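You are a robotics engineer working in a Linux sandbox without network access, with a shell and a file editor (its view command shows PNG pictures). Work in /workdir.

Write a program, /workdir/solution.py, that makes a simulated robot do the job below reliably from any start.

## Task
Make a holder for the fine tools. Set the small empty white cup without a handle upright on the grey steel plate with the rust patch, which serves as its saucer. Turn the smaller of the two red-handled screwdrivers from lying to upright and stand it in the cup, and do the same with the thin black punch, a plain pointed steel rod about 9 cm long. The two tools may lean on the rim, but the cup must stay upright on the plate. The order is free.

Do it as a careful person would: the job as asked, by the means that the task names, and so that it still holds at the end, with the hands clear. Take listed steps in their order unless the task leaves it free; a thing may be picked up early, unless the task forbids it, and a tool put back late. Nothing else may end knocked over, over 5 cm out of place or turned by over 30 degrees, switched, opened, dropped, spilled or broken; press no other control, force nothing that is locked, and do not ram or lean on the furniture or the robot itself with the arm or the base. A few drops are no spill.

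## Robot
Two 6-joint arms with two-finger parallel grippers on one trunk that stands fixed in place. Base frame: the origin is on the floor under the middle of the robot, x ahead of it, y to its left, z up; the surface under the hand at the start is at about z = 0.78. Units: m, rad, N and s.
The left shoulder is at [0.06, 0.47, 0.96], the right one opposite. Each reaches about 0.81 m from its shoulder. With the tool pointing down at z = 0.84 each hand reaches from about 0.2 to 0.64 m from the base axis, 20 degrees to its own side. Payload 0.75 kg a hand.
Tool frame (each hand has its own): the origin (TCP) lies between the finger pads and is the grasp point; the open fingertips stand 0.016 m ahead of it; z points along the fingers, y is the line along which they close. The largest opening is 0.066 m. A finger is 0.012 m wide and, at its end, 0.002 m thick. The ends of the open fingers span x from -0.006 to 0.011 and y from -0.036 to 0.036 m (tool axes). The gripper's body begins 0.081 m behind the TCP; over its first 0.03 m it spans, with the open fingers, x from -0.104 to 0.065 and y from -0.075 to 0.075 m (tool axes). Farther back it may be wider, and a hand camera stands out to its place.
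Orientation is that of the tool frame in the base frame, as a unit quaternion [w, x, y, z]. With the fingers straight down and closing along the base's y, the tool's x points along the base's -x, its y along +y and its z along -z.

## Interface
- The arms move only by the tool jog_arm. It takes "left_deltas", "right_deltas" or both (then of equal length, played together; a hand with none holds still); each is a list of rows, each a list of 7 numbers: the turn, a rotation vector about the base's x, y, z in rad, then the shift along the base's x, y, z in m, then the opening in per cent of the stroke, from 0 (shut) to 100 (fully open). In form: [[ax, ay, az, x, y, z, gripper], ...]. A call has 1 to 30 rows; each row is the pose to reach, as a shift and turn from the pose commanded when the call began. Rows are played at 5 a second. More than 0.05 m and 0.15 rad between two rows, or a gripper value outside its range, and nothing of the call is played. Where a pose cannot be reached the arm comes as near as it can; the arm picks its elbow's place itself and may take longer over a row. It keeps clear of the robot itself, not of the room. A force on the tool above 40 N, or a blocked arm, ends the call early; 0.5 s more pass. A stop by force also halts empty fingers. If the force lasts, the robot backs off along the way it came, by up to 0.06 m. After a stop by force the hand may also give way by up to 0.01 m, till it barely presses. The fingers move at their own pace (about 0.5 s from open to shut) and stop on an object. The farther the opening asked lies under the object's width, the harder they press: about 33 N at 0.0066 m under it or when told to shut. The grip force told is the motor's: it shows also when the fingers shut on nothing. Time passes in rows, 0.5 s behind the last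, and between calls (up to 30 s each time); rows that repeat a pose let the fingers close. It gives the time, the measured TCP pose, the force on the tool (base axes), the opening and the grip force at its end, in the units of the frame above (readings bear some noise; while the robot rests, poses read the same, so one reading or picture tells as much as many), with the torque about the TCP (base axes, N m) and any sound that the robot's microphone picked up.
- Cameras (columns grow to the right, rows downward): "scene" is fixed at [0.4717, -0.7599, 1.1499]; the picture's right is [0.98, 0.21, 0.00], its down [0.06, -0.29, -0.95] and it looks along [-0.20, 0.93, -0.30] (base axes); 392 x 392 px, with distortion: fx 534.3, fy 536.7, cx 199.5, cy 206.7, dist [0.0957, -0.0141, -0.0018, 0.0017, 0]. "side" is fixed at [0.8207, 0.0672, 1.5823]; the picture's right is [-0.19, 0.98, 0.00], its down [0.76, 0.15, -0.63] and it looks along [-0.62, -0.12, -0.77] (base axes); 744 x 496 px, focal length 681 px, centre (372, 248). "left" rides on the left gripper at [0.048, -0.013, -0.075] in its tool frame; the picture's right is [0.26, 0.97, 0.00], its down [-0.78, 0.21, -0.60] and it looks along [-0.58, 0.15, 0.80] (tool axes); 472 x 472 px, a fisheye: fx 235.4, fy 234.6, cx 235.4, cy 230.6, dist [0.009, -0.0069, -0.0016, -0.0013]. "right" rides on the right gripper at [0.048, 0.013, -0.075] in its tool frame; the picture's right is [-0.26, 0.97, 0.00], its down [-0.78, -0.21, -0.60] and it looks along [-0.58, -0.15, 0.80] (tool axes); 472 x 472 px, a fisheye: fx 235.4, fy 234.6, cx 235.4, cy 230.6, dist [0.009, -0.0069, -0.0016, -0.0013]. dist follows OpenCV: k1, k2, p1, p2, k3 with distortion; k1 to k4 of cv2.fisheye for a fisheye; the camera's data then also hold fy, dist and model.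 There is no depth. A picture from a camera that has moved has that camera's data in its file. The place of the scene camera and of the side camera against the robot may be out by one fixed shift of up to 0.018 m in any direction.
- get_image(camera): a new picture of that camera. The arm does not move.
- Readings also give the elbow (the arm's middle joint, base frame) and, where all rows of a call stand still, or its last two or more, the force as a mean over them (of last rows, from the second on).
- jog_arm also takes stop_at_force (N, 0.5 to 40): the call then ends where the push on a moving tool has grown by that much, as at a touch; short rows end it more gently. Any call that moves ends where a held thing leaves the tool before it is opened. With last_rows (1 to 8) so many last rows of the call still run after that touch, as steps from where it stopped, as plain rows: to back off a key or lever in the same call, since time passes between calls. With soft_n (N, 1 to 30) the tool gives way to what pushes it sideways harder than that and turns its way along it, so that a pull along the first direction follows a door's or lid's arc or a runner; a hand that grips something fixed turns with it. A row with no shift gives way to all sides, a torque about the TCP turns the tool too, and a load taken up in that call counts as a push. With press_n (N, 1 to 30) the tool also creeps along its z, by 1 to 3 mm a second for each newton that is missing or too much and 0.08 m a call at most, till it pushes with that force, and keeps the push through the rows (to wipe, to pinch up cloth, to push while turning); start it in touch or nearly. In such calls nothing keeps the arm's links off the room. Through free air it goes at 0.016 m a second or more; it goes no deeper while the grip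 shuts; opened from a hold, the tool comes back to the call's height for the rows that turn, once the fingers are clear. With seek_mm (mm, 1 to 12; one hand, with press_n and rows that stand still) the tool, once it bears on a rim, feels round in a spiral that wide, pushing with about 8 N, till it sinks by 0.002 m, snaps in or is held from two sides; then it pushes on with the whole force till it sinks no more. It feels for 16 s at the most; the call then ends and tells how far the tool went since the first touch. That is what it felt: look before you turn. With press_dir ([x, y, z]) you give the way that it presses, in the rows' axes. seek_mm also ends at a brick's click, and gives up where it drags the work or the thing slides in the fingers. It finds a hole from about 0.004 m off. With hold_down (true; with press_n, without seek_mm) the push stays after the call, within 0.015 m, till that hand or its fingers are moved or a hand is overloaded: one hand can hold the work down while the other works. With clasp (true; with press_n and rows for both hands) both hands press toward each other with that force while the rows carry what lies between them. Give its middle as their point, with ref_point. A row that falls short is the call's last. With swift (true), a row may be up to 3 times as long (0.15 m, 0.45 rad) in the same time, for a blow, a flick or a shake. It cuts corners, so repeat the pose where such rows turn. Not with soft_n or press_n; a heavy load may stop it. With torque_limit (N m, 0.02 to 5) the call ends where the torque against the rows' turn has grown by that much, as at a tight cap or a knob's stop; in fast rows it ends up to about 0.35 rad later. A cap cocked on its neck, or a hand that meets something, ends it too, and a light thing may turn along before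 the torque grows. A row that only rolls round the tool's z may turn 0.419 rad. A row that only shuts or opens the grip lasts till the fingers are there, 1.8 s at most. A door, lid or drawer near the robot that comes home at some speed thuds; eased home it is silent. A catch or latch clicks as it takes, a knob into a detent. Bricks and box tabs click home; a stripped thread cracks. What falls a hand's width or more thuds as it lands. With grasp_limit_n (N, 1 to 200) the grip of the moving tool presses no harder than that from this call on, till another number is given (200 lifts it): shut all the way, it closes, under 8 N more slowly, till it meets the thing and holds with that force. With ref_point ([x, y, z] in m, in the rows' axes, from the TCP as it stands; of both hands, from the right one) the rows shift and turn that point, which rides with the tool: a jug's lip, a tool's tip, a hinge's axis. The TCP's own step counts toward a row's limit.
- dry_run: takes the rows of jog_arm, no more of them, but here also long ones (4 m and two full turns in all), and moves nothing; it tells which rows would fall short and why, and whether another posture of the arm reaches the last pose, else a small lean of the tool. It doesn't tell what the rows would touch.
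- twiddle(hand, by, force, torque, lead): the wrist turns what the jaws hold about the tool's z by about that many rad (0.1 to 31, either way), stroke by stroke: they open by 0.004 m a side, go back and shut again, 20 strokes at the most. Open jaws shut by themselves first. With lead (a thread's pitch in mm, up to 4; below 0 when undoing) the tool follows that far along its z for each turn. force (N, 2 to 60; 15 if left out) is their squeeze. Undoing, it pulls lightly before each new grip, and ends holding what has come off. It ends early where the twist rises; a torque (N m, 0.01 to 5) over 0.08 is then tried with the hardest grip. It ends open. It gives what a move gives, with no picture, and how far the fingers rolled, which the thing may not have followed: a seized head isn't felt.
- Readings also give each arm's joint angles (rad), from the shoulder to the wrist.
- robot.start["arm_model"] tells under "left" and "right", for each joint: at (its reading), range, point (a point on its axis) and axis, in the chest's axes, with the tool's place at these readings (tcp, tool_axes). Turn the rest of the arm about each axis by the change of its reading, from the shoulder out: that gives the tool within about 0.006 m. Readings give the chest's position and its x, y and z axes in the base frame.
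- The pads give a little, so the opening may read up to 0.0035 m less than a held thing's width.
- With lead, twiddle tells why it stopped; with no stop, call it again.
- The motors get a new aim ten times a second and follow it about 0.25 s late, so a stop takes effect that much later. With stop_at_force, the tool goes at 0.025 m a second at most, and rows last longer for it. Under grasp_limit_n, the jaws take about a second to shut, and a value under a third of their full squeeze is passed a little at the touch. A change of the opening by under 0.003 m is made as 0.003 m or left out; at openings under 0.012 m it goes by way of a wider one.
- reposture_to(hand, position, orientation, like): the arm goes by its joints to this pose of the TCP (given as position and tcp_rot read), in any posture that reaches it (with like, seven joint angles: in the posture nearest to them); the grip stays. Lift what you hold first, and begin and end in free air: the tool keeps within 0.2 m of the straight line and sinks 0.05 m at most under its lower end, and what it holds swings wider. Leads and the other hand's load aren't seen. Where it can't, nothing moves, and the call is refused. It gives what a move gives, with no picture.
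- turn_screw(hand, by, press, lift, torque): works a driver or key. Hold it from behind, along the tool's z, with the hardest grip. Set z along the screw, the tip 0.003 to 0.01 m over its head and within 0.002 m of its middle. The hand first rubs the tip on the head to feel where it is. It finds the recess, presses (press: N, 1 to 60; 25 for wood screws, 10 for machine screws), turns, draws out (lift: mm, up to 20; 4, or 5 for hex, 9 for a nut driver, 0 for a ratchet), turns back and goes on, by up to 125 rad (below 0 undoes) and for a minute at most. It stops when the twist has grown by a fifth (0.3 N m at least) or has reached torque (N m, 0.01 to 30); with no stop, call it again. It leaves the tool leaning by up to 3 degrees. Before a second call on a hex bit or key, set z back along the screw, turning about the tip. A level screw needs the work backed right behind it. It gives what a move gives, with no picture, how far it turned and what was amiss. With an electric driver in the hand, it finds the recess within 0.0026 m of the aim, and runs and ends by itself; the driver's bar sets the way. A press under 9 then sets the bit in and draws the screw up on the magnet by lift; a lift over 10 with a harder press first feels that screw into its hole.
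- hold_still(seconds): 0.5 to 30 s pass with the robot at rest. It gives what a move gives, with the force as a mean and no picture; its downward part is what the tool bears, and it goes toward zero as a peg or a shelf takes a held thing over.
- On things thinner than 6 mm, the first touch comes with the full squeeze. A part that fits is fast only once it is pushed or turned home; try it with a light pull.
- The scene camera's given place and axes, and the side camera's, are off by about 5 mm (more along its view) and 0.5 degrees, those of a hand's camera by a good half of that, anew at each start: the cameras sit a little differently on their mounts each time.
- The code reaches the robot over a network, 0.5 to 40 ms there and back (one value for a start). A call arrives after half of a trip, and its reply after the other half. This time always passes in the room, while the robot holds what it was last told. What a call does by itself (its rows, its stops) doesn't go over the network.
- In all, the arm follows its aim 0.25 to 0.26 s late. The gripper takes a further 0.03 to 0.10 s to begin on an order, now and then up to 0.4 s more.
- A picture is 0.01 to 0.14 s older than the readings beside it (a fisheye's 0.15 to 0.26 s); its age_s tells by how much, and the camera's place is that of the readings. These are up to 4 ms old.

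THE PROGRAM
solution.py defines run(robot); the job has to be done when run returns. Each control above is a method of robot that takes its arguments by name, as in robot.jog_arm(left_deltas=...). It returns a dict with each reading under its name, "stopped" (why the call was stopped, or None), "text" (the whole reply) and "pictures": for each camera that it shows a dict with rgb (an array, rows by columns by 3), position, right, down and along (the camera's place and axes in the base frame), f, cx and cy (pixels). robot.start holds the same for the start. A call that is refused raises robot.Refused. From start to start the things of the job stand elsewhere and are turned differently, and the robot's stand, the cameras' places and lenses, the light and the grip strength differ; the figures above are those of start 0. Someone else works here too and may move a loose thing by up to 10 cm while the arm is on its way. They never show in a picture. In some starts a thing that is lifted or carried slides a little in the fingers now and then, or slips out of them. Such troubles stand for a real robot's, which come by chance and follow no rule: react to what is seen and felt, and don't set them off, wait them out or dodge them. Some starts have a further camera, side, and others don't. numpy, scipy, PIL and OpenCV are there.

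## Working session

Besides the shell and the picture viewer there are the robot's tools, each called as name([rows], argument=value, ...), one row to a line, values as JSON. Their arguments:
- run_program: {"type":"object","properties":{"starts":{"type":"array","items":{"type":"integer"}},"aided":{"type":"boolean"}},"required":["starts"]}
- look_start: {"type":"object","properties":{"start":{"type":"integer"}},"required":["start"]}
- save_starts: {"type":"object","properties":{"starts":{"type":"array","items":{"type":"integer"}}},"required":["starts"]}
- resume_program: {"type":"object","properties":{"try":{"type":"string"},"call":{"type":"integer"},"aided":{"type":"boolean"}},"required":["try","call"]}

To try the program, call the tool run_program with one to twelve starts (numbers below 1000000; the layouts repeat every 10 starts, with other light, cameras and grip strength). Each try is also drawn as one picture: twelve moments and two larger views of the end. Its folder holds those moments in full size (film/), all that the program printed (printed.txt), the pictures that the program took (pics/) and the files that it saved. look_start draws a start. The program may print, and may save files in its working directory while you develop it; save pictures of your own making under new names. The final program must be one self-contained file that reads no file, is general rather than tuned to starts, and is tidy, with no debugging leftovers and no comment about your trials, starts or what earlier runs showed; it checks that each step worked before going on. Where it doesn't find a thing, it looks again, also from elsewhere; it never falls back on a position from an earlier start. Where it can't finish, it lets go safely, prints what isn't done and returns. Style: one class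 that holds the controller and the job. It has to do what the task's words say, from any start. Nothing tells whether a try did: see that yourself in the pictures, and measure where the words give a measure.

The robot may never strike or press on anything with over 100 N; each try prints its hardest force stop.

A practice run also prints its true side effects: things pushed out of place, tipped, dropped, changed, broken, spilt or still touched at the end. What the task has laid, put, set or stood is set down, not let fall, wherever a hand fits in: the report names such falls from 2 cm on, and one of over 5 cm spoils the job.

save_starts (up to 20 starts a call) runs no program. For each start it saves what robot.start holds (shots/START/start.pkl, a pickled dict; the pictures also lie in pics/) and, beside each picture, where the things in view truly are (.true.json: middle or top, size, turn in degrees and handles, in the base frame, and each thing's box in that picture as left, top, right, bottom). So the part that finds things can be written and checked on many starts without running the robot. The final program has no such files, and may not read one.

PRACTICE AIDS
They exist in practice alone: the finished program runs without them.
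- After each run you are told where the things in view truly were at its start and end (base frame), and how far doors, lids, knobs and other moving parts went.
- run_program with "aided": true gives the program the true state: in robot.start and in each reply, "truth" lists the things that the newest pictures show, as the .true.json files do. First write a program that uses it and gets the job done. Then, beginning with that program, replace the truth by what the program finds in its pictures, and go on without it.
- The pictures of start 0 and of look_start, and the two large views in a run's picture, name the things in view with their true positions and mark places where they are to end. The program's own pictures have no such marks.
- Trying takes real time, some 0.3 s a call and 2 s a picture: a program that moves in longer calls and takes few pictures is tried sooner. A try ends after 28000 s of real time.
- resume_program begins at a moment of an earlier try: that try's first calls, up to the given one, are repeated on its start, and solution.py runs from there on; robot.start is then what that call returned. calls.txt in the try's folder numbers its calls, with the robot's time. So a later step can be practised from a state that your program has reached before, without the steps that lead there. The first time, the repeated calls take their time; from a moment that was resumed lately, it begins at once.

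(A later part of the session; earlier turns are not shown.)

```bash
cd /workdir && cat src/b_see.py
```

```text
# -------------------------------------------------------------------------------- perception
# A thing is found by laying its model over a picture in many poses at once and scoring how well
# the picture bears each out.  Its marks are the cup's base and rim, the plate's middle, or a
# tool's butt and tip.

SEARCH_CELL = 0.003
NEARBY = 0.015  # the radius of a search that only confirms a known place
CUP_LEVELS = np.array([BENCH_Z, BENCH_Z + PLATE_HEIGHT])


def thing_at(marks, quality=0.0, **more):
    return SimpleNamespace(marks=np.array(marks), quality=quality, **more)


def tube(ends, radius):
    """Points round both ends of a cylinder."""
    first = unit(np.cross(ends[1] - ends[0], [0.36, 0.48, 0.8]))
    second = unit(np.cross(ends[1] - ends[0], first))
    ring = level(np.arange(0, 2 * np.pi, np.pi / 8))[:, :2] @ np.array([first, second])
    return np.concatenate([end + radius * ring for end in ends])


def solid(name, marks):
    return tube(marks, CUP_RADIUS if name == "cup" else TOOLS[name].radius)


def over_plate(plate, points, margin=0.0):
    return (np.abs((points - plate.marks[0]) @ plate.axes)[..., :2] < PLATE_SIZE / 2 - margin).all(-1)


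def layers(view, hidden, *images):
    """Stacks images with a last layer that tells what neither fingers nor hidden solids cover."""
    return np.dstack([*images, view.free * ~covered(view, hidden, 3)]).astype(np.float32)


def ramp(value, low, high):
    return np.clip((value - low) / (high - low), 0, 1)


def all_pairs(first, second):
    """Each row of first joined with each row, or number, of second."""
    return np.c_[np.repeat(first, len(second), 0),
                 second[np.tile(np.arange(len(second)), len(first))]]


def climb(score, pose, steps):
    """Improves a pose by trying all sums of the steps, which shrink when none helps."""
    moves = np.array(list(product((0, -1, 1), repeat=len(steps)))) @ steps
    for size, reach in ((1, 0.002), (0.5, 0.0014), (0.25, 0.0008), (0.1, 0.0008)):
        for _ in range(12):
            scores = score(pose + size * moves, reach)
            pose = pose + size * moves[scores.argmax()]
            if scores.argmax() == 0:
                break
    return scores.max(), pose


def best_fit(score, seeds, steps, tries=3):
    """Climbs from the best few seeds that lie apart; returns score and pose of the winner."""
    scores = np.concatenate([score(seeds[i:i + 2000], 0.002) for i in range(0, len(seeds), 2000)])
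    fits = []
    while len(fits) < tries and scores.max() > -np.inf:
        seed = seeds[scores.argmax()]
        fits.append(climb(score, seed, steps))
        scores[gap(seeds, seed) < 0.015] = -np.inf
    return max(fits, key=lambda fit: fit[0])


def search_places(view, z, known, radius):
    """A grid of places at height z, and which are well in view and within radius of known."""
    grid = bench_grid(SEARCH_CELL, z)
    wanted = (footprint(view, grid) < 0.003) & (sample(view, view.free, grid) > 0.5)
    if known is not None:
        wanted = (wanted | (radius == NEARBY)) & (gap(grid, known.marks.mean(0)) < radius)
    return grid, wanted


def colour_share(view, image, body):
    _, colour, free = np.moveaxis(sample(view, image, body), -1, 0)
    return ((colour * free).sum(-1) + 0.3) / (free.sum(-1) + 0.4)


def agreement(view, image, outline, reach, least_seen):
    """The share of each outline at which the image steps up, looking reach to both sides of it.

    An outline is its points, their outward directions, and points that show the thing's colour."""
    edge, normal, body = outline
    pixels = to_pixels(view, edge)
    across = to_pixels(view, edge + reach * normal) - pixels + 1e-6
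    across *= np.maximum(1, 1.2 / np.linalg.norm(across, axis=-1, keepdims=True))
    inner, outer = read_pixels(image, pixels - across), read_pixels(image, pixels + across)
    seen = inner[..., 2] * outer[..., 2]
    found = (seen * np.maximum(np.tanh(inner[..., 0] - outer[..., 0]), -0.3)).sum(-1)
    share = found / np.maximum(seen.sum(-1), least_seen * seen.shape[-1])
    return share * np.minimum(colour_share(view, image, body) / 0.75, 1)


def cup_outline(poses, camera):
    """A pose is the middle of the rim and the lean of the axis along x and y."""
    rim = poses[:, None, :3]
    axis = unit(np.concatenate([poses[:, None, 3:], np.ones((len(poses), 1, 1))], -1))
    toward = camera - rim - ((camera - rim) * axis).sum(-1, keepdims=True) * axis + 1e-9
    tangent = np.arccos(np.minimum(CUP_RADIUS / np.linalg.norm(toward, axis=-1), 1))
    far = tangent + (2 * np.pi - 2 * tangent) * np.linspace(0, 1, 18)
    lip = np.tile(np.arange(20) * np.pi / 10, (len(poses), 1))
    angle = np.c_[far, lip, tangent * np.repeat([1, -1], 7), tangent * np.linspace(-0.9, 0.9, 8)]
    radial = (np.cos(angle)[..., None] * unit(toward)
              + np.sin(angle)[..., None] * np.cross(axis, unit(toward)))
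    radius = np.repeat([CUP_RADIUS, CUP_BORE, CUP_RADIUS], [18, 20, 22])[:, None]
    depth = np.r_[np.zeros(38), np.tile(np.linspace(0.1, 0.9, 7), 2), np.full(8, 0.99)]
    edge = rim + radius * radial - (depth * (tangent > 0))[..., None] * CUP_HEIGHT * axis
    body = np.concatenate([rim + 0.0255 * radial[:, 18:38:3],
                           rim + CUP_RADIUS * radial[:, -6:-2] - 0.04 * axis], 1)
    return edge, np.where(radius == CUP_BORE, -radial, radial), body


def cup_image(view, hidden):
    white = (np.abs(view.green) < 0.17) & (np.abs(view.warm - 0.12) < 0.2) & (view.light > -0.1)
    return layers(view, hidden, view.light / 0.25 - np.clip(view.green, 0, 1) / 0.4, white)


def fit_cup(view, image, rims, least_seen, standing=True):
    """Fits the cup, with its height and lean left free, from the best of these places of its rim."""
    def score(poses, reach):
        value = agreement(view, image, cup_outline(poses, view.position), reach, least_seen)
        hovering = np.abs(poses[:, 2:3] - CUP_HEIGHT - CUP_LEVELS).min(1)
        return value - 0.45 * np.hypot(*poses[:, 3:].T) - 4 * standing * np.minimum(hovering, 0.01)

    rim = best_fit(score, all_pairs(rims, np.zeros((1, 2))), 0.002 * np.eye(5)[:2])[1][:3]
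    steps = np.diag([0.002, 0.002, 0, 0.04, 0.04])
    steps[2, :3] = 0.003 * unit(view.position - rim)
    leans = np.array(list(product(np.linspace(-0.3, 0.3, 9), repeat=2)))
    quality, pose = best_fit(score, all_pairs(rim[None], leans), steps)
    return thing_at([pose[:3] - CUP_HEIGHT * unit(np.r_[pose[3:], 1]), pose[:3]], quality)


def find_cup(view, known, radius, hidden):
    image = cup_image(view, hidden)
    rims = np.concatenate([grid[wanted] for grid, wanted in (
        search_places(view, floor + CUP_HEIGHT, known, radius) for floor in CUP_LEVELS)])
    if len(rims):
        rims = rims[colour_share(view, image, rims[:, None] + 0.0255 * level(np.arange(6))) > 0.6]
    return fit_cup(view, image, rims, 0.7) if len(rims) else None


def find_held_cup(view, rim):
    """The cup in the fingers, which may have slid from where its rim is thought."""
    shifts = np.array(list(product(*2 * [np.arange(-0.009, 0.01, 0.003)],
                                   np.arange(-0.021, 0.007, 0.003))))
    return fit_cup(view, cup_image(view, ()), rim + shifts, 0.6, standing=False)


def plate_outline(poses, camera):
    """A pose is x, y and yaw.  Sides that face the camera end at the bench, others at the top."""
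    centre = np.c_[poses[:, :2], np.full(len(poses), BENCH_Z + PLATE_HEIGHT)][:, None]
    axes = np.stack([level(poses[:, 2]), level(poses[:, 2] + np.pi / 2)], 1)
    outward = np.repeat([[1, 0], [-1, 0], [0, 1], [0, -1]], 9, axis=0)
    spots = outward + np.abs(outward[:, ::-1]) * np.tile(np.linspace(-0.88, 0.88, 9), 4)[:, None]
    edge, normal = centre + spots * PLATE_SIZE / 2 @ axes, outward @ axes
    edge[..., 2] -= PLATE_HEIGHT * (((camera - edge) * normal).sum(-1) > 0)
    return edge, normal, centre + spots[::2] * PLATE_SIZE * 0.42 @ axes


def find_plate(view, known, radius, hidden):
    """The plate: a grey rectangle round a patch of rust, or close to where it is known to be."""
    grey = (np.abs(view.green + 0.04) < 0.17) & (np.abs(view.warm - 0.14) < 0.14) & (view.light > 0)
    rust = (np.abs(view.green + 0.5) < 0.3) & (np.abs(view.warm - 0.3) < 0.15)
    image = layers(view, hidden, -np.clip(view.green, 0, 1) / 0.15, grey)
    grid, wanted = search_places(view, BENCH_Z + PLATE_HEIGHT, known, radius)
    if radius != NEARBY:
        wanted = grown(wanted & (sample(view, rust.astype(np.float32), grid) > 0.9), 10)
    if not wanted[::2, ::2].any():
        return None
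    seeds = all_pairs(grid[::2, ::2][wanted[::2, ::2]][:, :2], np.radians(np.arange(0, 180, 7.5)))
    seeds = seeds[colour_share(view, image, plate_outline(seeds, view.position)[2]) > 0.6]
    if not len(seeds):
        return None

    def score(poses, reach):
        return agreement(view, image, plate_outline(poses, view.position), 1.7 * reach,
                         0.5 if radius == NEARBY else 0.65)

    quality, (x, y, yaw) = best_fit(score, seeds, np.diag([0.003, 0.003, 0.05]))
    return thing_at([(x, y, BENCH_Z + PLATE_HEIGHT)], quality, axes=rot_z(yaw))


def tool_image(view, name, hidden):
    """Layers: three colour measures; the colour of the tool's body; that of any part of it."""
    grey = ramp(np.abs(view.green + 0.02), 0.24, 0.1) * ramp(np.abs(view.warm - 0.1), 0.3, 0.18)
    if name == "punch":
        body = anywhere = grey * ramp(view.light, 0.95, 0.65)
    else:
        body = ramp(view.green, -0.15, -0.55) * ramp(view.warm + 0.3 * view.green, 0.2, 0.05)
        anywhere = np.maximum(body, grey * ramp(view.light, 0.1, 0.4))
    return layers(view, hidden, view.green / 0.15, view.warm / 0.15, view.light / 0.4,
                  body, anywhere)


def standing_out(colours, flanks):
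    """From 0 to 1: how far colours are from every blend of the two flanks beside them."""
    offset, span = colours - flanks[..., :1, :], flanks[..., 1:, :] - flanks[..., :1, :]
    share = np.clip((offset * span).sum(-1) / ((span * span).sum(-1) + 1e-6), 0, 1)
    return ramp(np.linalg.norm(offset - share[..., None] * span, axis=-1), 0.4, 1.3)


def likeness(view, image, name, butt, way, reach, least_seen, on_mat):
    """How well the picture matches the silhouette of a tool, for many butts and ways to the tip.

    A pixel counts as tool if it has the tool's colour and stands out from the flanks beside it.
    on_mat is the share of the tool that should have the mat beside it."""
    kind, coarse = TOOLS[name], reach > 0.0015
    along = np.arange(-0.007, kind.length + 0.008, 0.0066 if coarse else 0.002)[:, None]
    across = (kind.radius + 0.0045) * np.linspace(-1, 1, 5 if coarse else 13)
    middle = butt[:, None] + along * way[:, None]
    sight = middle - view.position
    side = unit(np.cross(way[:, None], sight))
    soft = 0.5 * reach + 0.7 * np.linalg.norm(sight, axis=-1)[..., None] / view.focal[0]
    seen = sample(view, image, middle[:, :, None] + across[:, None] * side[:, :, None])
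    flanks, spine = seen[:, :, [0, -1]], len(across) // 2
    found = seen[..., 4] * standing_out(seen[..., :3], flanks[..., :3])

    def band(offset, low, high):
        return (np.tanh((offset - low) / soft) - np.tanh((offset - high) / soft)) / 2

    def mean(values, low, high):
        weight = free * ((along > low) & (along < high)) + 1e-6
        return (weight * values).sum(1) / weight.sum(1)

    radius = np.interp(along, *kind.profile)
    shape = band(across, -radius, radius) * band(along, 0, kind.length)
    stress = np.where((along < 0.006) | (along > kind.length - 0.02), 2.0, 1.0)
    free = seen[..., 5].min(2, keepdims=True)
    telling = stress * free * (1 - 0.8 * (seen[..., 4] - found)[:, :, spine, None])
    shown, whole = (telling * shape ** 2).sum((1, 2)), (stress * shape ** 2).sum((1, 2))
    match = (shown - (telling * (found - shape) ** 2).sum((1, 2))) / np.maximum(shown, least_seen * whole)
    body = mean(seen[:, :, spine], 0.1 * kind.body, 0.9 * kind.body)
    point = mean(seen[:, :, spine, 4:5], kind.length - 0.024, kind.length - 0.006)[:, 0]
    return (match - ramp(body[:, 3], 0.7, 0.2) - 0.15 * ramp(point, 0.5, 0.1)
            - 0.4 * ramp(np.abs(0.4 * body[:, 2] - kind.light) - kind.light_range, 0, 0.3)
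            - 0.6 * ramp(mean(flanks[..., 3], 0, kind.body).max(1), 0.2, 0.7)
            - 0.6 * ramp(0.75 * on_mat - mean(flanks[..., 0] > 0.6, 0, kind.length).mean(1), 0, 0.5))


def resting(kind, poses, plate):
    """Butts and ways of a tool that lies at x, y and yaw: on the bench, the plate, or both."""
    way = level(poses[:, 2])
    butt = np.c_[poses[:, :2], np.full(len(poses), BENCH_Z + kind.radius)] - kind.body / 2 * way
    if plate is None:
        return butt, way, 1.0
    along = np.linspace(0, kind.length, 23)
    over = over_plate(plate, butt[:, None] + along[:, None] * way[:, None])
    rest = along[np.where(over, np.abs(along - kind.balance), np.inf).argmin(1)]
    flat = over[:, np.abs(along - kind.balance).argmin()]
    low_end = np.where(rest > kind.balance, 0, kind.length)
    slope = np.where(over.any(1) & ~flat, PLATE_HEIGHT / (rest - low_end + 1e-9), 0)
    butt[:, 2] += np.where(flat, PLATE_HEIGHT, -slope * low_end)
    return butt, unit(way + slope[:, None] * UP), 1 - over.mean(1)


def lying_seeds(view, image, name, known, radius, plate):
    """Poses in which a lying tool's body would cover a slender patch of its colour."""
    kind = TOOLS[name]
    grid, wanted = search_places(view, BENCH_Z + kind.radius, known, radius)
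    colour = sample(view, image, grid)[..., 3]
    slender = (colour > 0.5) & (cv2.blur(colour, (7, 7)) < 0.7)
    if plate is not None and name == "punch":
        slender |= over_plate(plate, grid, -0.006) & (sample(view, view.light, grid) < 0.25)
    seeds = all_pairs(grid[wanted & slender][:, :2], np.radians(np.arange(0, 360, 5)))
    if not len(seeds):
        return seeds
    butt, way, _ = resting(kind, seeds, None)
    along = kind.body * np.linspace(0.1, 0.9, 5)[:, None]
    body = sample(view, image, butt[:, None] + along * way[:, None])
    return seeds[(body[..., 3] * body[..., 5]).sum(1) > 0.55 * body[..., 5].sum(1) + 0.3]


def find_lying_tool(view, name, known, radius, hidden, plate):
    """A tool that lies flat.  Close to a known place it counts as unmoved where its ends are hid."""
    kind, image = TOOLS[name], tool_image(view, name, hidden)

    def score(poses, reach):
        butt, way, on_mat = resting(kind, poses, plate)
        if radius != NEARBY:
            return likeness(view, image, name, butt, way, reach, 0.95, on_mat)
        return (likeness(view, image, name, butt, way, reach, 0.7, on_mat)
                - 12 * np.abs(((butt - known.marks[0]) * way).sum(1)))

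    def refine(pose):
        along, across = level(pose[2]), level(pose[2] + np.pi / 2)
        return climb(score, pose, np.array([0.004 * along, 0.001 * across, 0.03 * UP]))

    if radius == NEARBY:
        way = unit(known.marks[1] - known.marks[0])
        shifts = np.arange(-0.008, 0.009, 0.002)[:, None] * np.cross(UP, way)
        seeds = all_pairs((known.marks[0] + kind.body / 2 * way + shifts)[:, :2],
                          bearing(way) + np.radians(np.arange(-12, 13, 3)))
        quality, pose = refine(seeds[score(seeds, 0.002).argmax()])
    else:
        seeds = lying_seeds(view, image, name, known, radius, plate)
        if not len(seeds):
            return None
        pose = best_fit(score, seeds, np.diag([0.002, 0.002, 0.04]))[1]
        quality, pose = max(refine(pose), refine(pose + np.pi * UP), key=lambda fit: fit[0])
    (butt,), (way,), _ = resting(kind, pose[None], plate)
    return thing_at([butt, butt + kind.length * way], quality)


def evidence(view, image, name, butt, way, start):
    """For many poses of a tool: by how many pixels its spine is borne out, and how many are seen.

    A wrong colour counts against a pose; the right one counts where it stands out from the
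    flanks.  So a background of the tool's own colour says nothing either way."""
    kind = TOOLS[name]
    along = np.linspace(start, kind.body, 36)[:, None]
    spine = butt[:, None] + along * way[:, None]
    side = unit(np.cross(way[:, None], spine - view.position))
    across = np.interp(along, *kind.profile) * [-0.45, 0, 0.45, -1, 1] + [0, 0, 0, -0.003, 0.003]
    pixels = to_pixels(view, spine[:, :, None] + across[..., None] * side[:, :, None])
    seen = read_pixels(image, pixels)
    core, flanks = seen[:, :, :3], seen[:, :, 3:, :3]
    found = core[..., 3] * standing_out(core[..., :3], flanks) - (1 - core[..., 3])
    length = core[..., 5].min(-1) * np.linalg.norm(np.gradient(pixels[:, :, 1], axis=1), axis=-1)
    return (length * found.mean(-1)).sum(1), length.sum(1)


def cup_wall(view, cup):
    """The pixels in which the cup's wall hides its inside."""
    points = solid("cup", cup.marks)
    return covered(view, [points], 2) & ~covered(view, [tube(cup.marks, CUP_BORE)[16:]], -1)


def find_held_tool(view, held, tcp, axes, cup):
    """A tool in the fingers, seen from the side: it may have slid and swung about the pinch.

    Its marks, as given and as returned, are in the tool frame.  The third number of a pose takes
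    up the small error between the hands.  The cup is given if the tool reaches into it."""
    way, image = unit(held.marks[1] - held.marks[0]), tool_image(view, held.name, ())
    overhang = (PINCH - held.marks[0]) @ way
    if cup is not None:
        image[..., -1] *= ~cup_wall(view, cup)

    def butt_and_way(poses):
        swung = Rotation.from_rotvec(poses[:, 1:2] * [0, -1, 0]).apply(way)
        return held.marks[0] + overhang * way + (poses[:, :1] - overhang) * swung, swung

    def weigh(poses):
        butt, swung = butt_and_way(poses)
        butt = butt + poses[:, 2:] * np.cross(way, [0, 1, 0])
        return evidence(view, image, held.name, tcp + butt @ axes.T, swung @ axes.T,
                        overhang + 0.01)

    def score(poses, _):
        # Slide and swing mostly go the way of gravity.
        return weigh(poses)[0] - np.maximum(poses * (500, 4, 400), -poses * (2000, 12, 400)).sum(1)

    seeds = np.array(list(product((0, 0.005, 0.01), np.radians(np.arange(-20, 100, 2)),
                                  np.arange(-0.006, 0.007, 0.002))))
    pose = climb(score, seeds[score(seeds, None).argmax()], np.diag([0.002, 0.03, 0.002]))[1]
    (butt,), (swung,) = butt_and_way(pose[None])
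    (found,), (seen,) = weigh(pose[None])
    return thing_at([butt, butt + TOOLS[held.name].length * swung], found / max(seen, 15))


def find_standing_tool(sightings, name):
    """A tool that stands tip down on the floor of the cup; a sighting is a view and the cup in it."""
    kind, images = TOOLS[name], []
    for view, cup in sightings:
        images.append(tool_image(view, name, ()))
        images[-1][..., -1] *= ~cup_wall(view, cup)
        if name == "punch":
            images[-1][..., -1] *= ~grown(tool_image(view, "screwdriver", ())[..., 3] > 0.5, 2)

    def butt_and_way(poses, cup):
        foot = cup.marks[0] + np.c_[poses[:, :2], np.full(len(poses), CUP_FLOOR)]
        way = unit(foot - cup.marks[1] - np.c_[poses[:, 2:], np.zeros(len(poses))])
        return foot - kind.length * way, way

    def weigh(poses):
        return np.array([evidence(view, image, name, *butt_and_way(poses, cup), 0.0)
                         for (view, cup), image in zip(sightings, images)])

    def score(poses, _):
        outside = (np.maximum(np.hypot(*poses[:, :2].T) - CUP_BORE, 0)
                   + np.maximum(np.hypot(*poses[:, 2:].T) + kind.radius - CUP_BORE, 0))
        return weigh(poses)[:, 0].sum(0) - 5000 * outside

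    feet = np.array(list(product(np.arange(-0.021, 0.022, 0.0035), repeat=2)))
    leans = (CUP_BORE - kind.radius) * level(np.radians(np.arange(0, 360, 10)))[:, :2]
    pose = best_fit(score, all_pairs(feet, leans), 0.002 * np.eye(4), 2)[1]
    (butt,), (way,) = butt_and_way(pose[None], sightings[-1][1])
    found, seen = weigh(pose[None]).sum(0)[:, 0]
    return thing_at([butt, butt + kind.length * way], found / max(seen, 30 * len(sightings)))
```

```bash
cd /workdir && sed -n 1,430p src/c_job.py
```

```text
# --------------------------------------------------------------------------------------- job

FAST, SLOW, CREEP = 0.028, 0.012, 0.005  # m per row
ROOM_CELL, ROOM_HEIGHT = 0.01, 0.16
# Outlooks over the bench: x, y to the hand's own side, z, heading to its own side, tilt.
SURVEY = ((0.40, 0.30, 1.04, -20, 0), (0.38, 0.16, 0.99, -85, -12), (0.40, 0.08, 0.98, -35, 28),
          (0.36, 0.05, 0.98, -5, 0))
PARKED = (0.27, 0.40, 1.10, -20, 0)
# The quality that a fit needs: anywhere, and close to where the thing was seen before.
LEAST_QUALITY = {"cup": (0.68, 0.55), "plate": (0.62, 0.5), "punch": (0.75, 0.62),
                 "screwdriver": (0.75, 0.62)}
GRIP_WIDTH = {"cup": (0.044, 0.060), "punch": (0.003, 0.009), "screwdriver": (0.007, 0.014)}
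CUP_GRIP_DEPTH = 0.018
TRIES = 6  # for each of the three steps


def cheapest(options):
    return min(options, key=lambda option: option.cost)


def clear_opening(name):
    """The opening at which the fingers pass a thing on both sides."""
    return STROKE if name == "cup" else 2 * TOOLS[name].radius + 0.014


class ToolHolderJob:
    """Controls both arms and does the job.  A step that fails raises RuntimeError."""

    def __init__(self, robot):
        self.robot = robot
        self.reading = robot.start
        self.calibration = np.zeros(len(CALIBRATION_SPREAD))
        self.views = [make_view(robot.start["pictures"][hand], hand, robot.start) for hand in HANDS]
        self.ties = []
        self.mount = {}
        for view in self.views:
            tcp, axes = forward(view.hand, view.q)
            self.mount[view.hand] = (view.position - tcp) @ axes
        self.sag = {hand: JOINT_SAG.copy() for hand in HANDS}
        self.aim = {hand: self.joints(hand) + JOINT_SAG for hand in HANDS}
        self.adrift = set()  # hands whose commanded pose a stop has changed
        self.opening = {hand: STROKE for hand in HANDS}
        self.held = {}  # hand: the thing in it, with marks in the tool frame
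        self.room = np.stack([bench_grid(ROOM_CELL, BENCH_Z + height)
                              for height in np.arange(0.02, ROOM_HEIGHT, ROOM_CELL)], 2)
        self.seen_clear = np.zeros(self.room.shape[:3], bool)
        self.seen_mat = np.zeros(self.room.shape[:2], bool)
        self.unknown = None
        self.bench_front = None
        self.things = {}  # name: where it was seen last
        self.offered = set()  # tools that were over the cup and may be in it
        self.stood = {}  # name: a tool seen standing in the cup

    # ------------------------------------------------------------------------------ the arms

    def joints(self, hand):
        return read_joints(self.reading, hand)

    def offsets(self, hand):
        return hand_errors(self.calibration, hand)[0]

    def pose_at(self, hand, q):
        """The true pose of the TCP at the motor angles q."""
        position, axes = forward(hand, q + self.offsets(hand))
        return position - self.calibration[-1] * UP, axes

    def pose(self, hand):
        """The true pose of the TCP now."""
        q = self.joints(hand)
        position, axes = corrected(hand, q, self.offsets(hand),
                                   np.array(self.reading[hand + "_position"]), forward(hand, q)[1])
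        return position - self.calibration[-1] * UP, axes

    def solve(self, hand, position, axes, slack=0.0):
        """Motor angles for a true pose, or None where the arm can't take it."""
        q = inverse(hand, position + self.calibration[-1] * UP, axes)
        if q is None:
            return None
        q = q - self.offsets(hand)
        return q if np.all(q > JOINT_LOW - slack) and np.all(q < JOINT_HIGH + slack) else None

    def line(self, hand, q, position, axes, step):
        """Motor angles along the straight way from q to a pose, or None."""
        start, start_axes = self.pose_at(hand, q)
        rotvec = turn_between(start_axes, axes)
        count = int(max(np.linalg.norm(position - start) / step,
                        np.linalg.norm(rotvec) / (4 * step))) + 1
        path = [q]
        for share in np.arange(1, count + 1) / count:
            path.append(self.solve(hand, start + share * (position - start),
                                   turn(share * rotvec) @ start_axes, slack=0.05))
            if path[-1] is None or np.abs(path[-1] - path[-2]).max() > 0.5:
                return None
        return path[1:]

    def swing(self, hand, q, position, axes, step):
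        """Like line, but the wrist's joints turn evenly, which keeps them off their limits."""
        goal = self.solve(hand, position, axes, slack=0.05)
        if goal is None:
            return None
        offsets = self.offsets(hand)
        start, end = forward(hand, q + offsets)[0], forward(hand, goal + offsets)[0]
        count = int(max(np.linalg.norm(end - start), np.abs(goal - q).max() / 4.3) / step) + 1
        path = []
        for share in np.arange(1, count) / count:
            even = q + share * (goal - q)
            exact = inverse_position(hand, start + share * (end - start), even + offsets)
            usable = exact is not None and exact[2] - offsets[2] > JOINT_LOW[2]
            path.append(exact - offsets if usable else even)
        return path + [goal]

    def follow(self, hand, path, opening=None, rest=1):
        """Plays a path of motor angles, each joint commanded ahead of it by its friction."""
        if opening is not None:
            self.opening[hand] = opening
        start = self.joints(hand)
        aims, lead, mark, way = [self.aim[hand]], self.aim[hand] - start, start, np.zeros(6)
        for q in path:
            moving = np.abs(q - mark) > 0.002
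            way = np.where(moving, np.sign(q - mark), way)
            mark = np.where(moving, q, mark)
            aim = q + np.where(way != 0, self.sag[hand] + way * JOINT_FRICTION, lead)
            (a, a_axes), (b, b_axes) = forward(hand, aims[-1]), forward(hand, aim)
            parts = int(max(np.linalg.norm(b - a) / 0.04,
                            np.linalg.norm(turn_between(a_axes, b_axes)) / 0.135)) + 1
            aims += list(np.linspace(aims[-1], aim, parts + 1)[1:])
        self.play(hand, aims[1:] + aims[-1:] * rest)
        if np.linalg.norm(forward(hand, path[-1])[0] - self.reading[hand + "_position"]) > 0.035:
            self.aim[hand] = self.joints(hand) + self.sag[hand]
            self.adrift.add(hand)
            raise RuntimeError(f"the {hand} arm fell short")
        lag = self.aim[hand] - self.joints(hand) - way * JOINT_FRICTION
        sag = np.clip(lag, JOINT_SAG - 0.03, JOINT_SAG + 0.03)
        self.sag[hand] += 0.7 * (way != 0) * (sag - self.sag[hand])

    def play(self, hand, aims):
        """Sends commanded joint angles to the robot as rows of TCP poses."""
        percent = float(np.clip(100 * self.opening[hand] / STROKE, 0, 100))
        for first in range(0, len(aims), 30):
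            origin, origin_axes = forward(hand, self.aim[hand])
            poses = [forward(hand, aim) for aim in aims[first:first + 30]]
            rows = [np.r_[turn_between(origin_axes, axes), position - origin, percent].tolist()
                    for position, axes in poses]
            try:
                self.reading = self.robot.jog_arm(**{hand + "_deltas": rows})
            except self.robot.Refused as refusal:
                raise RuntimeError(f"a move of the {hand} arm was refused: {refusal}") from None
            self.aim[hand] = aims[first:first + 30][-1]
            if self.reading["stopped"]:
                self.aim = {each: self.joints(each) for each in HANDS}
                self.adrift = set(HANDS)
                raise RuntimeError(f"the {hand} arm {self.reading['stopped']}")

    def regain(self, hand):
        """Commands the present pose outright, so that the commanded pose is known again."""
        self.sag[hand] = JOINT_SAG.copy()
        aim = self.joints(hand) + JOINT_SAG
        position, axes = forward(hand, aim)
        try:
            self.reading = self.robot.reposture_to(
                hand=hand, position=position.tolist(), like=self.reading[hand + "_joint angles"],
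                orientation=np.roll(Rotation.from_matrix(axes).as_quat(), 1).tolist())
        except self.robot.Refused:
            return
        self.aim[hand] = aim
        self.adrift.discard(hand)

    def grip(self, hand, opening):
        """Sets the fingers and returns the opening that they come to."""
        self.opening[hand] = opening
        self.play(hand, [self.aim[hand]] * 4)
        return self.reading[hand + "_opening"]

    def move(self, hand, position, axes, step=SLOW, opening=None):
        path = self.line(hand, self.joints(hand), position, axes, step)
        if path is None:
            raise RuntimeError(f"the {hand} arm has no straight way to {position.round(3)}")
        self.follow(hand, path, opening)

    def settle(self, hand, position, axes, tolerance=0.002):
        """Corrects the pose till the TCP is within tolerance of position."""
        for _ in range(4):
            if np.linalg.norm(self.pose(hand)[0] - position) < tolerance:
                return
            self.move(hand, position, axes, CREEP)

    def rise(self, hand, height, step=SLOW):
        """Lifts the hand; at the end of its reach it draws back as it goes."""
        position, axes = self.pose(hand)
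        back = unit(at_height(SHOULDER[hand] - position, 0))
        for retreat in (0.0, 0.2, 0.5, 1.0):
            path = self.line(hand, self.joints(hand), position + height * (UP + retreat * back),
                             axes, step)
            if path is not None:
                return self.follow(hand, path)
        raise RuntimeError(f"the {hand} arm can't rise")

    def body(self, hand, opening=0.0):
        """Points that outline a hand and what it holds, in the tool frame.  A tool may swing."""
        points = hand_points(max(self.reading[hand + "_opening"], opening))
        held = self.held.get(hand)
        if held is None:
            return points
        if held.name == "cup":
            return np.concatenate([points, solid("cup", held.marks)])
        rod = np.linspace(PINCH, held.marks[1], 4)[1:] - PINCH
        return np.concatenate([points] + [PINCH + rod @ rot_y(angle) for angle in (0, 0.5, 1.0)])

    def arm_points(self, hand, position, axes):
        """Points that outline a hand at a pose, and its forearm."""
        q = self.solve(hand, position, axes, slack=0.5)
        forearm = tube([position - HAND_LENGTH * axes[:, 2], elbow_at(hand, q)], 0.03)
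        forearm = np.linspace(*np.split(forearm[::4], 2), 7).reshape(-1, 3)
        return np.concatenate([hand_points(self.opening[hand]) @ axes.T + position, forearm])

    def travel(self, hand, position, axes, opening=None, step=FAST):
        """Brings the hand to a pose by the lowest way that keeps it and its load clear."""
        q = self.joints(hand)
        start, start_axes = self.pose_at(hand, q)
        body, routes = self.body(hand, opening or 0), []
        for height in (0.0, 0.88, 0.92, 0.96, 1.0, 1.06):
            if 0 < height <= min(start[2], position[2]):
                continue
            above = at_height(position, max(height, position[2]))
            path = [q]
            if height > start[2]:
                path = self.line(hand, q, at_height(start, height), start_axes, step)
            across = path and self.swing(hand, path[-1], above, axes, step)
            down = across and self.line(hand, across[-1], position, axes, step)
            if down:
                path = path + across + down
                poses = [self.pose_at(hand, joints) for joints in path]
                cost = sum(self.crowding(body @ frame.T + at) for at, frame in poses)
                routes.append((cost + 0.1 * len(path), path))
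        if not routes:
            raise RuntimeError(f"the {hand} arm has no way to {position.round(3)}")
        self.follow(hand, min(routes, key=lambda route: route[0])[1], opening)

    def outlook(self, hand, x, y, z, heading, tilt):
        side = SIDE[hand]
        return np.array([x, side * y, z]), hand_axes(np.radians(side * heading), np.radians(tilt))

    def is_parked(self, hand):
        return np.linalg.norm(self.pose(hand)[0] - self.outlook(hand, *PARKED)[0]) < 0.04

    def park(self, hand):
        if not self.is_parked(hand):
            self.travel(hand, *self.outlook(hand, *PARKED))

    def make_way_for(self, hand):
        self.park(OTHER[hand])

    def strain(self, hand, *poses):
        """How awkward the worst of these poses is: near a limit, or with the forearm rolled far."""
        postures = [self.solve(hand, *pose) for pose in poses]
        if any(q is None for q in postures):
            return np.inf
        return max(8 * np.clip(0.3 - np.minimum(q - JOINT_LOW, JOINT_HIGH - q), 0, None).sum()
                   + 0.3 * abs(q[3]) + 0.1 * abs(q[5]) for q in postures)

    # ------------------------------------------------------------------------------ the room

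    def look(self, hand):
        """Takes a picture, improves the calibration with it and notes the free room it shows."""
        picture = self.robot.get_image(camera=hand)["pictures"][hand]
        view = make_view(picture, hand, self.reading)
        view.position, view.axes = camera_pose(view, self.calibration)
        self.views.append(view)
        if self.bench_front is not None:
            view.texture = mat_texture(view, bench_grid(TEXTURE_CELL, BENCH_Z))
            partners = sorted(self.views[:-1],
                              key=lambda other: -(other.texture[1] * view.texture[1]).sum())[:3]
            self.calibrate([(view, other) for other in partners], 0.015)
            self.note_room(view)
        return view

    def calibrate(self, pairs, reach):
        grid = bench_grid(TEXTURE_CELL, BENCH_Z)
        for view in {id(view): view for pair in pairs for view in pair}.values():
            view.texture = mat_texture(view, grid)
        for first, second in pairs:
            points = match_textures(first.texture, second.texture, grid, reach)
            if points is not None:
                self.ties.append(tie_views(first, second, points))
        if self.ties:
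            self.calibration = fit_calibration(self.ties, self.calibration)
        for view in self.views:
            view.position, view.axes = camera_pose(view, self.calibration)

    def note_room(self, view):
        """A place is free if the mat, or the gap before the bench, is seen through it."""
        below = hit_level(view.position, self.room - view.position, BENCH_Z)
        before = (below[..., 0] < self.bench_front + 0.01) & (self.room[..., 2] < view.position[2])
        self.seen_mat |= sample(view, view.mat, bench_grid(ROOM_CELL, BENCH_Z)) > 0.9
        self.note_clear((sample(view, view.mat, self.room) > 0.9)
                        | (before & (sample(view, view.free, self.room) > 0.9))
                        | (self.room[..., 0] < self.bench_front))

    def note_clear(self, places):
        self.seen_clear |= places
        self.unknown = uniform_filter((~self.seen_clear).astype(np.float32), 3) ** 2

    def crowding(self, points, mind_cup=True):
        """A penalty for points of a hand that come near the stand, the cup or unknown room."""
        x, z = points[:, 0], points[:, 2]
        cost = 5.0 * ((x < STAND_FRONT + 0.012) & (z < STAND_TOP + 0.022)).sum()
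        cost += 5.0 * (z < BENCH_Z - 0.004).sum()
        if mind_cup and "cup" in self.things:
            rim = self.things["cup"].marks[1]
            top = rim[2] + (0.03 if self.stood else 0.012)
            cost += 5.0 * ((gap(points, rim) < CUP_RADIUS + 0.022) & (z < top)).sum()
        if self.unknown is None:
            return cost + (z < BENCH_Z + ROOM_HEIGHT).sum()
        cells = np.round((points - self.room[0, 0, 0]) / ROOM_CELL).astype(int)
        cells = cells[np.all((cells >= 0) & (cells < self.unknown.shape), axis=1)]
        return cost + 0.5 * self.unknown[tuple(cells.T)].sum()

    def survey(self):
        """Looks over the bench with both hands, calibrates, and finds the things."""
        for hand in HANDS:
            self.make_way_for(hand)
            for outlook in SURVEY:
                self.travel(hand, *self.outlook(hand, *outlook))
                self.look(hand)
        for reach in (0.045, 0.025, 0.008):
            self.ties = []
            self.calibrate(list(combinations(self.views, 2)), reach)
        grid = bench_grid(TEXTURE_CELL, BENCH_Z)
        cover = np.max([view.texture[1] for view in self.views], axis=0).mean(1)
        self.bench_front = grid[np.argmax(cover > 0.5 * cover.max()), 0, 0] - 0.005
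        for view in self.views:
            self.note_room(view)
        for name in LEAST_QUALITY:
            self.pick_out(name, self.views[2:])

    def pick_out(self, name, views, leniency=0.0):
        """Notes the thing's best fit in these views, if there is one; sharp views count more."""
        fits = [(thing.quality - 80 * footprint(view, thing.marks[0]), thing) for view in views
                if (thing := self.spot(name, view, leniency=leniency))]
        if fits:
            self.things[name] = max(fits, key=lambda fit: fit[0])[1]

    def spot(self, name, view, known=None, radius=0.0, leniency=0.0):
        """Looks for a thing in a view, within radius of where it was known, or anywhere."""
        hidden = [solid(held.name, self.in_base(hand, held.marks))
                  for hand, held in self.held.items()]
        if name != "cup" and "cup" in self.things:
            hidden.append(solid("cup", self.things["cup"].marks))
        if name == "cup":
            thing = find_cup(view, known, radius, hidden)
        elif name == "plate":
            thing = find_plate(view, known, radius, hidden)
        else:
            thing = find_lying_tool(view, name, known, radius, hidden, self.things.get("plate"))
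        least = LEAST_QUALITY[name][radius == NEARBY] - leniency
        return thing if thing and thing.quality > least else None

    def update(self, name, view):
        """Measures a thing anew in a view; returns how far it has moved, inf if it isn't seen."""
        old = self.things[name]
        near, new = self.spot(name, view, old, NEARBY), self.spot(name, view, old, 0.15)
        if near and (new is None or new.quality < near.quality + 0.1):
            new = near
        if new is None:
            return np.inf
        self.things[name] = new
        if name == "plate":
            self.note_clear(over_plate(new, self.room))
        return np.linalg.norm(new.marks - old.marks, axis=1).max()

    def vantage(self, hand, target, sight, tilts, distances, penalty):
        """The handiest pose in which the camera sees target along sight (tool frame)."""
        body, now, options = hand_points(STROKE), self.joints(hand), []
        for swivel, (i, tilt), (j, distance) in product(range(-90, 91, 15), enumerate(tilts),
                                                        enumerate(distances)):
            axes = hand_axes(bearing(target - SHOULDER[hand]) + np.radians(swivel),
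                             np.radians(tilt))
            camera = target - distance * axes @ unit(np.array(sight))
            position = camera - axes @ self.mount[hand]
            cost = self.strain(hand, (position, axes)) + 0.6 * (i + j) + self.is_parked(hand)
            if cost < np.inf:
                cost += self.crowding(body @ axes.T + position) + penalty(camera, position, axes)
                cost += 0.3 * np.abs(self.solve(hand, position, axes) - now).max()
            options.append(SimpleNamespace(cost=cost, hand=hand, position=position, axes=axes))
        return cheapest(options)

    def look_down_at(self, target, distance=0.16, used=()):
        """Takes a close picture of a place from above, from another side than the used views."""
        def sameness(camera, *_):
            return sum(8 * ramp(np.linalg.norm(unit(camera - target) - unit(view.position - target)),
                                0.5, 0) for view in used)

        pose = cheapest(self.vantage(hand, target, (-0.13, 0, 1), (8, 18, -2, 30, 45),
                                     distance + np.array([0, 0.04, 0.1]), sameness)
                        for hand in HANDS)
        if pose.cost == np.inf:
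            raise RuntimeError(f"no hand gets a view of {target.round(3)}")
        self.make_way_for(pose.hand)
        self.travel(pose.hand, pose.position, pose.axes, STROKE)
        return self.look(pose.hand)

    def search(self, name):
        """Looks over the whole bench again for a thing."""
        self.things.pop(name, None)
        views = []
        for hand in sorted(HANDS, key=self.is_parked):
            self.make_way_for(hand)
            for outlook in SURVEY:
                self.travel(hand, *self.outlook(hand, *outlook), STROKE)
                views.append(self.look(hand))
            self.pick_out(name, views[-len(SURVEY):])
            if name in self.things:
                return
        self.pick_out(name, views, leniency=0.15)
        if name not in self.things:
            raise RuntimeError(f"the {name} was not found")

    def locate(self, name):
        """Finds a thing wherever it is now, and returns a close view of it."""
        used = []
        for distance in (0.16, 0.24, 0.18, None, 0.16, 0.20):
            if distance is None or name not in self.things:
                self.search(name)
            marks = self.things[name].marks
            target = at_height(marks.mean(0), marks[:, 2].max())
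            used.append(self.look_down_at(target, distance or 0.16, used))
            change = self.update(name, used[-1])
            if change < 0.025:
```

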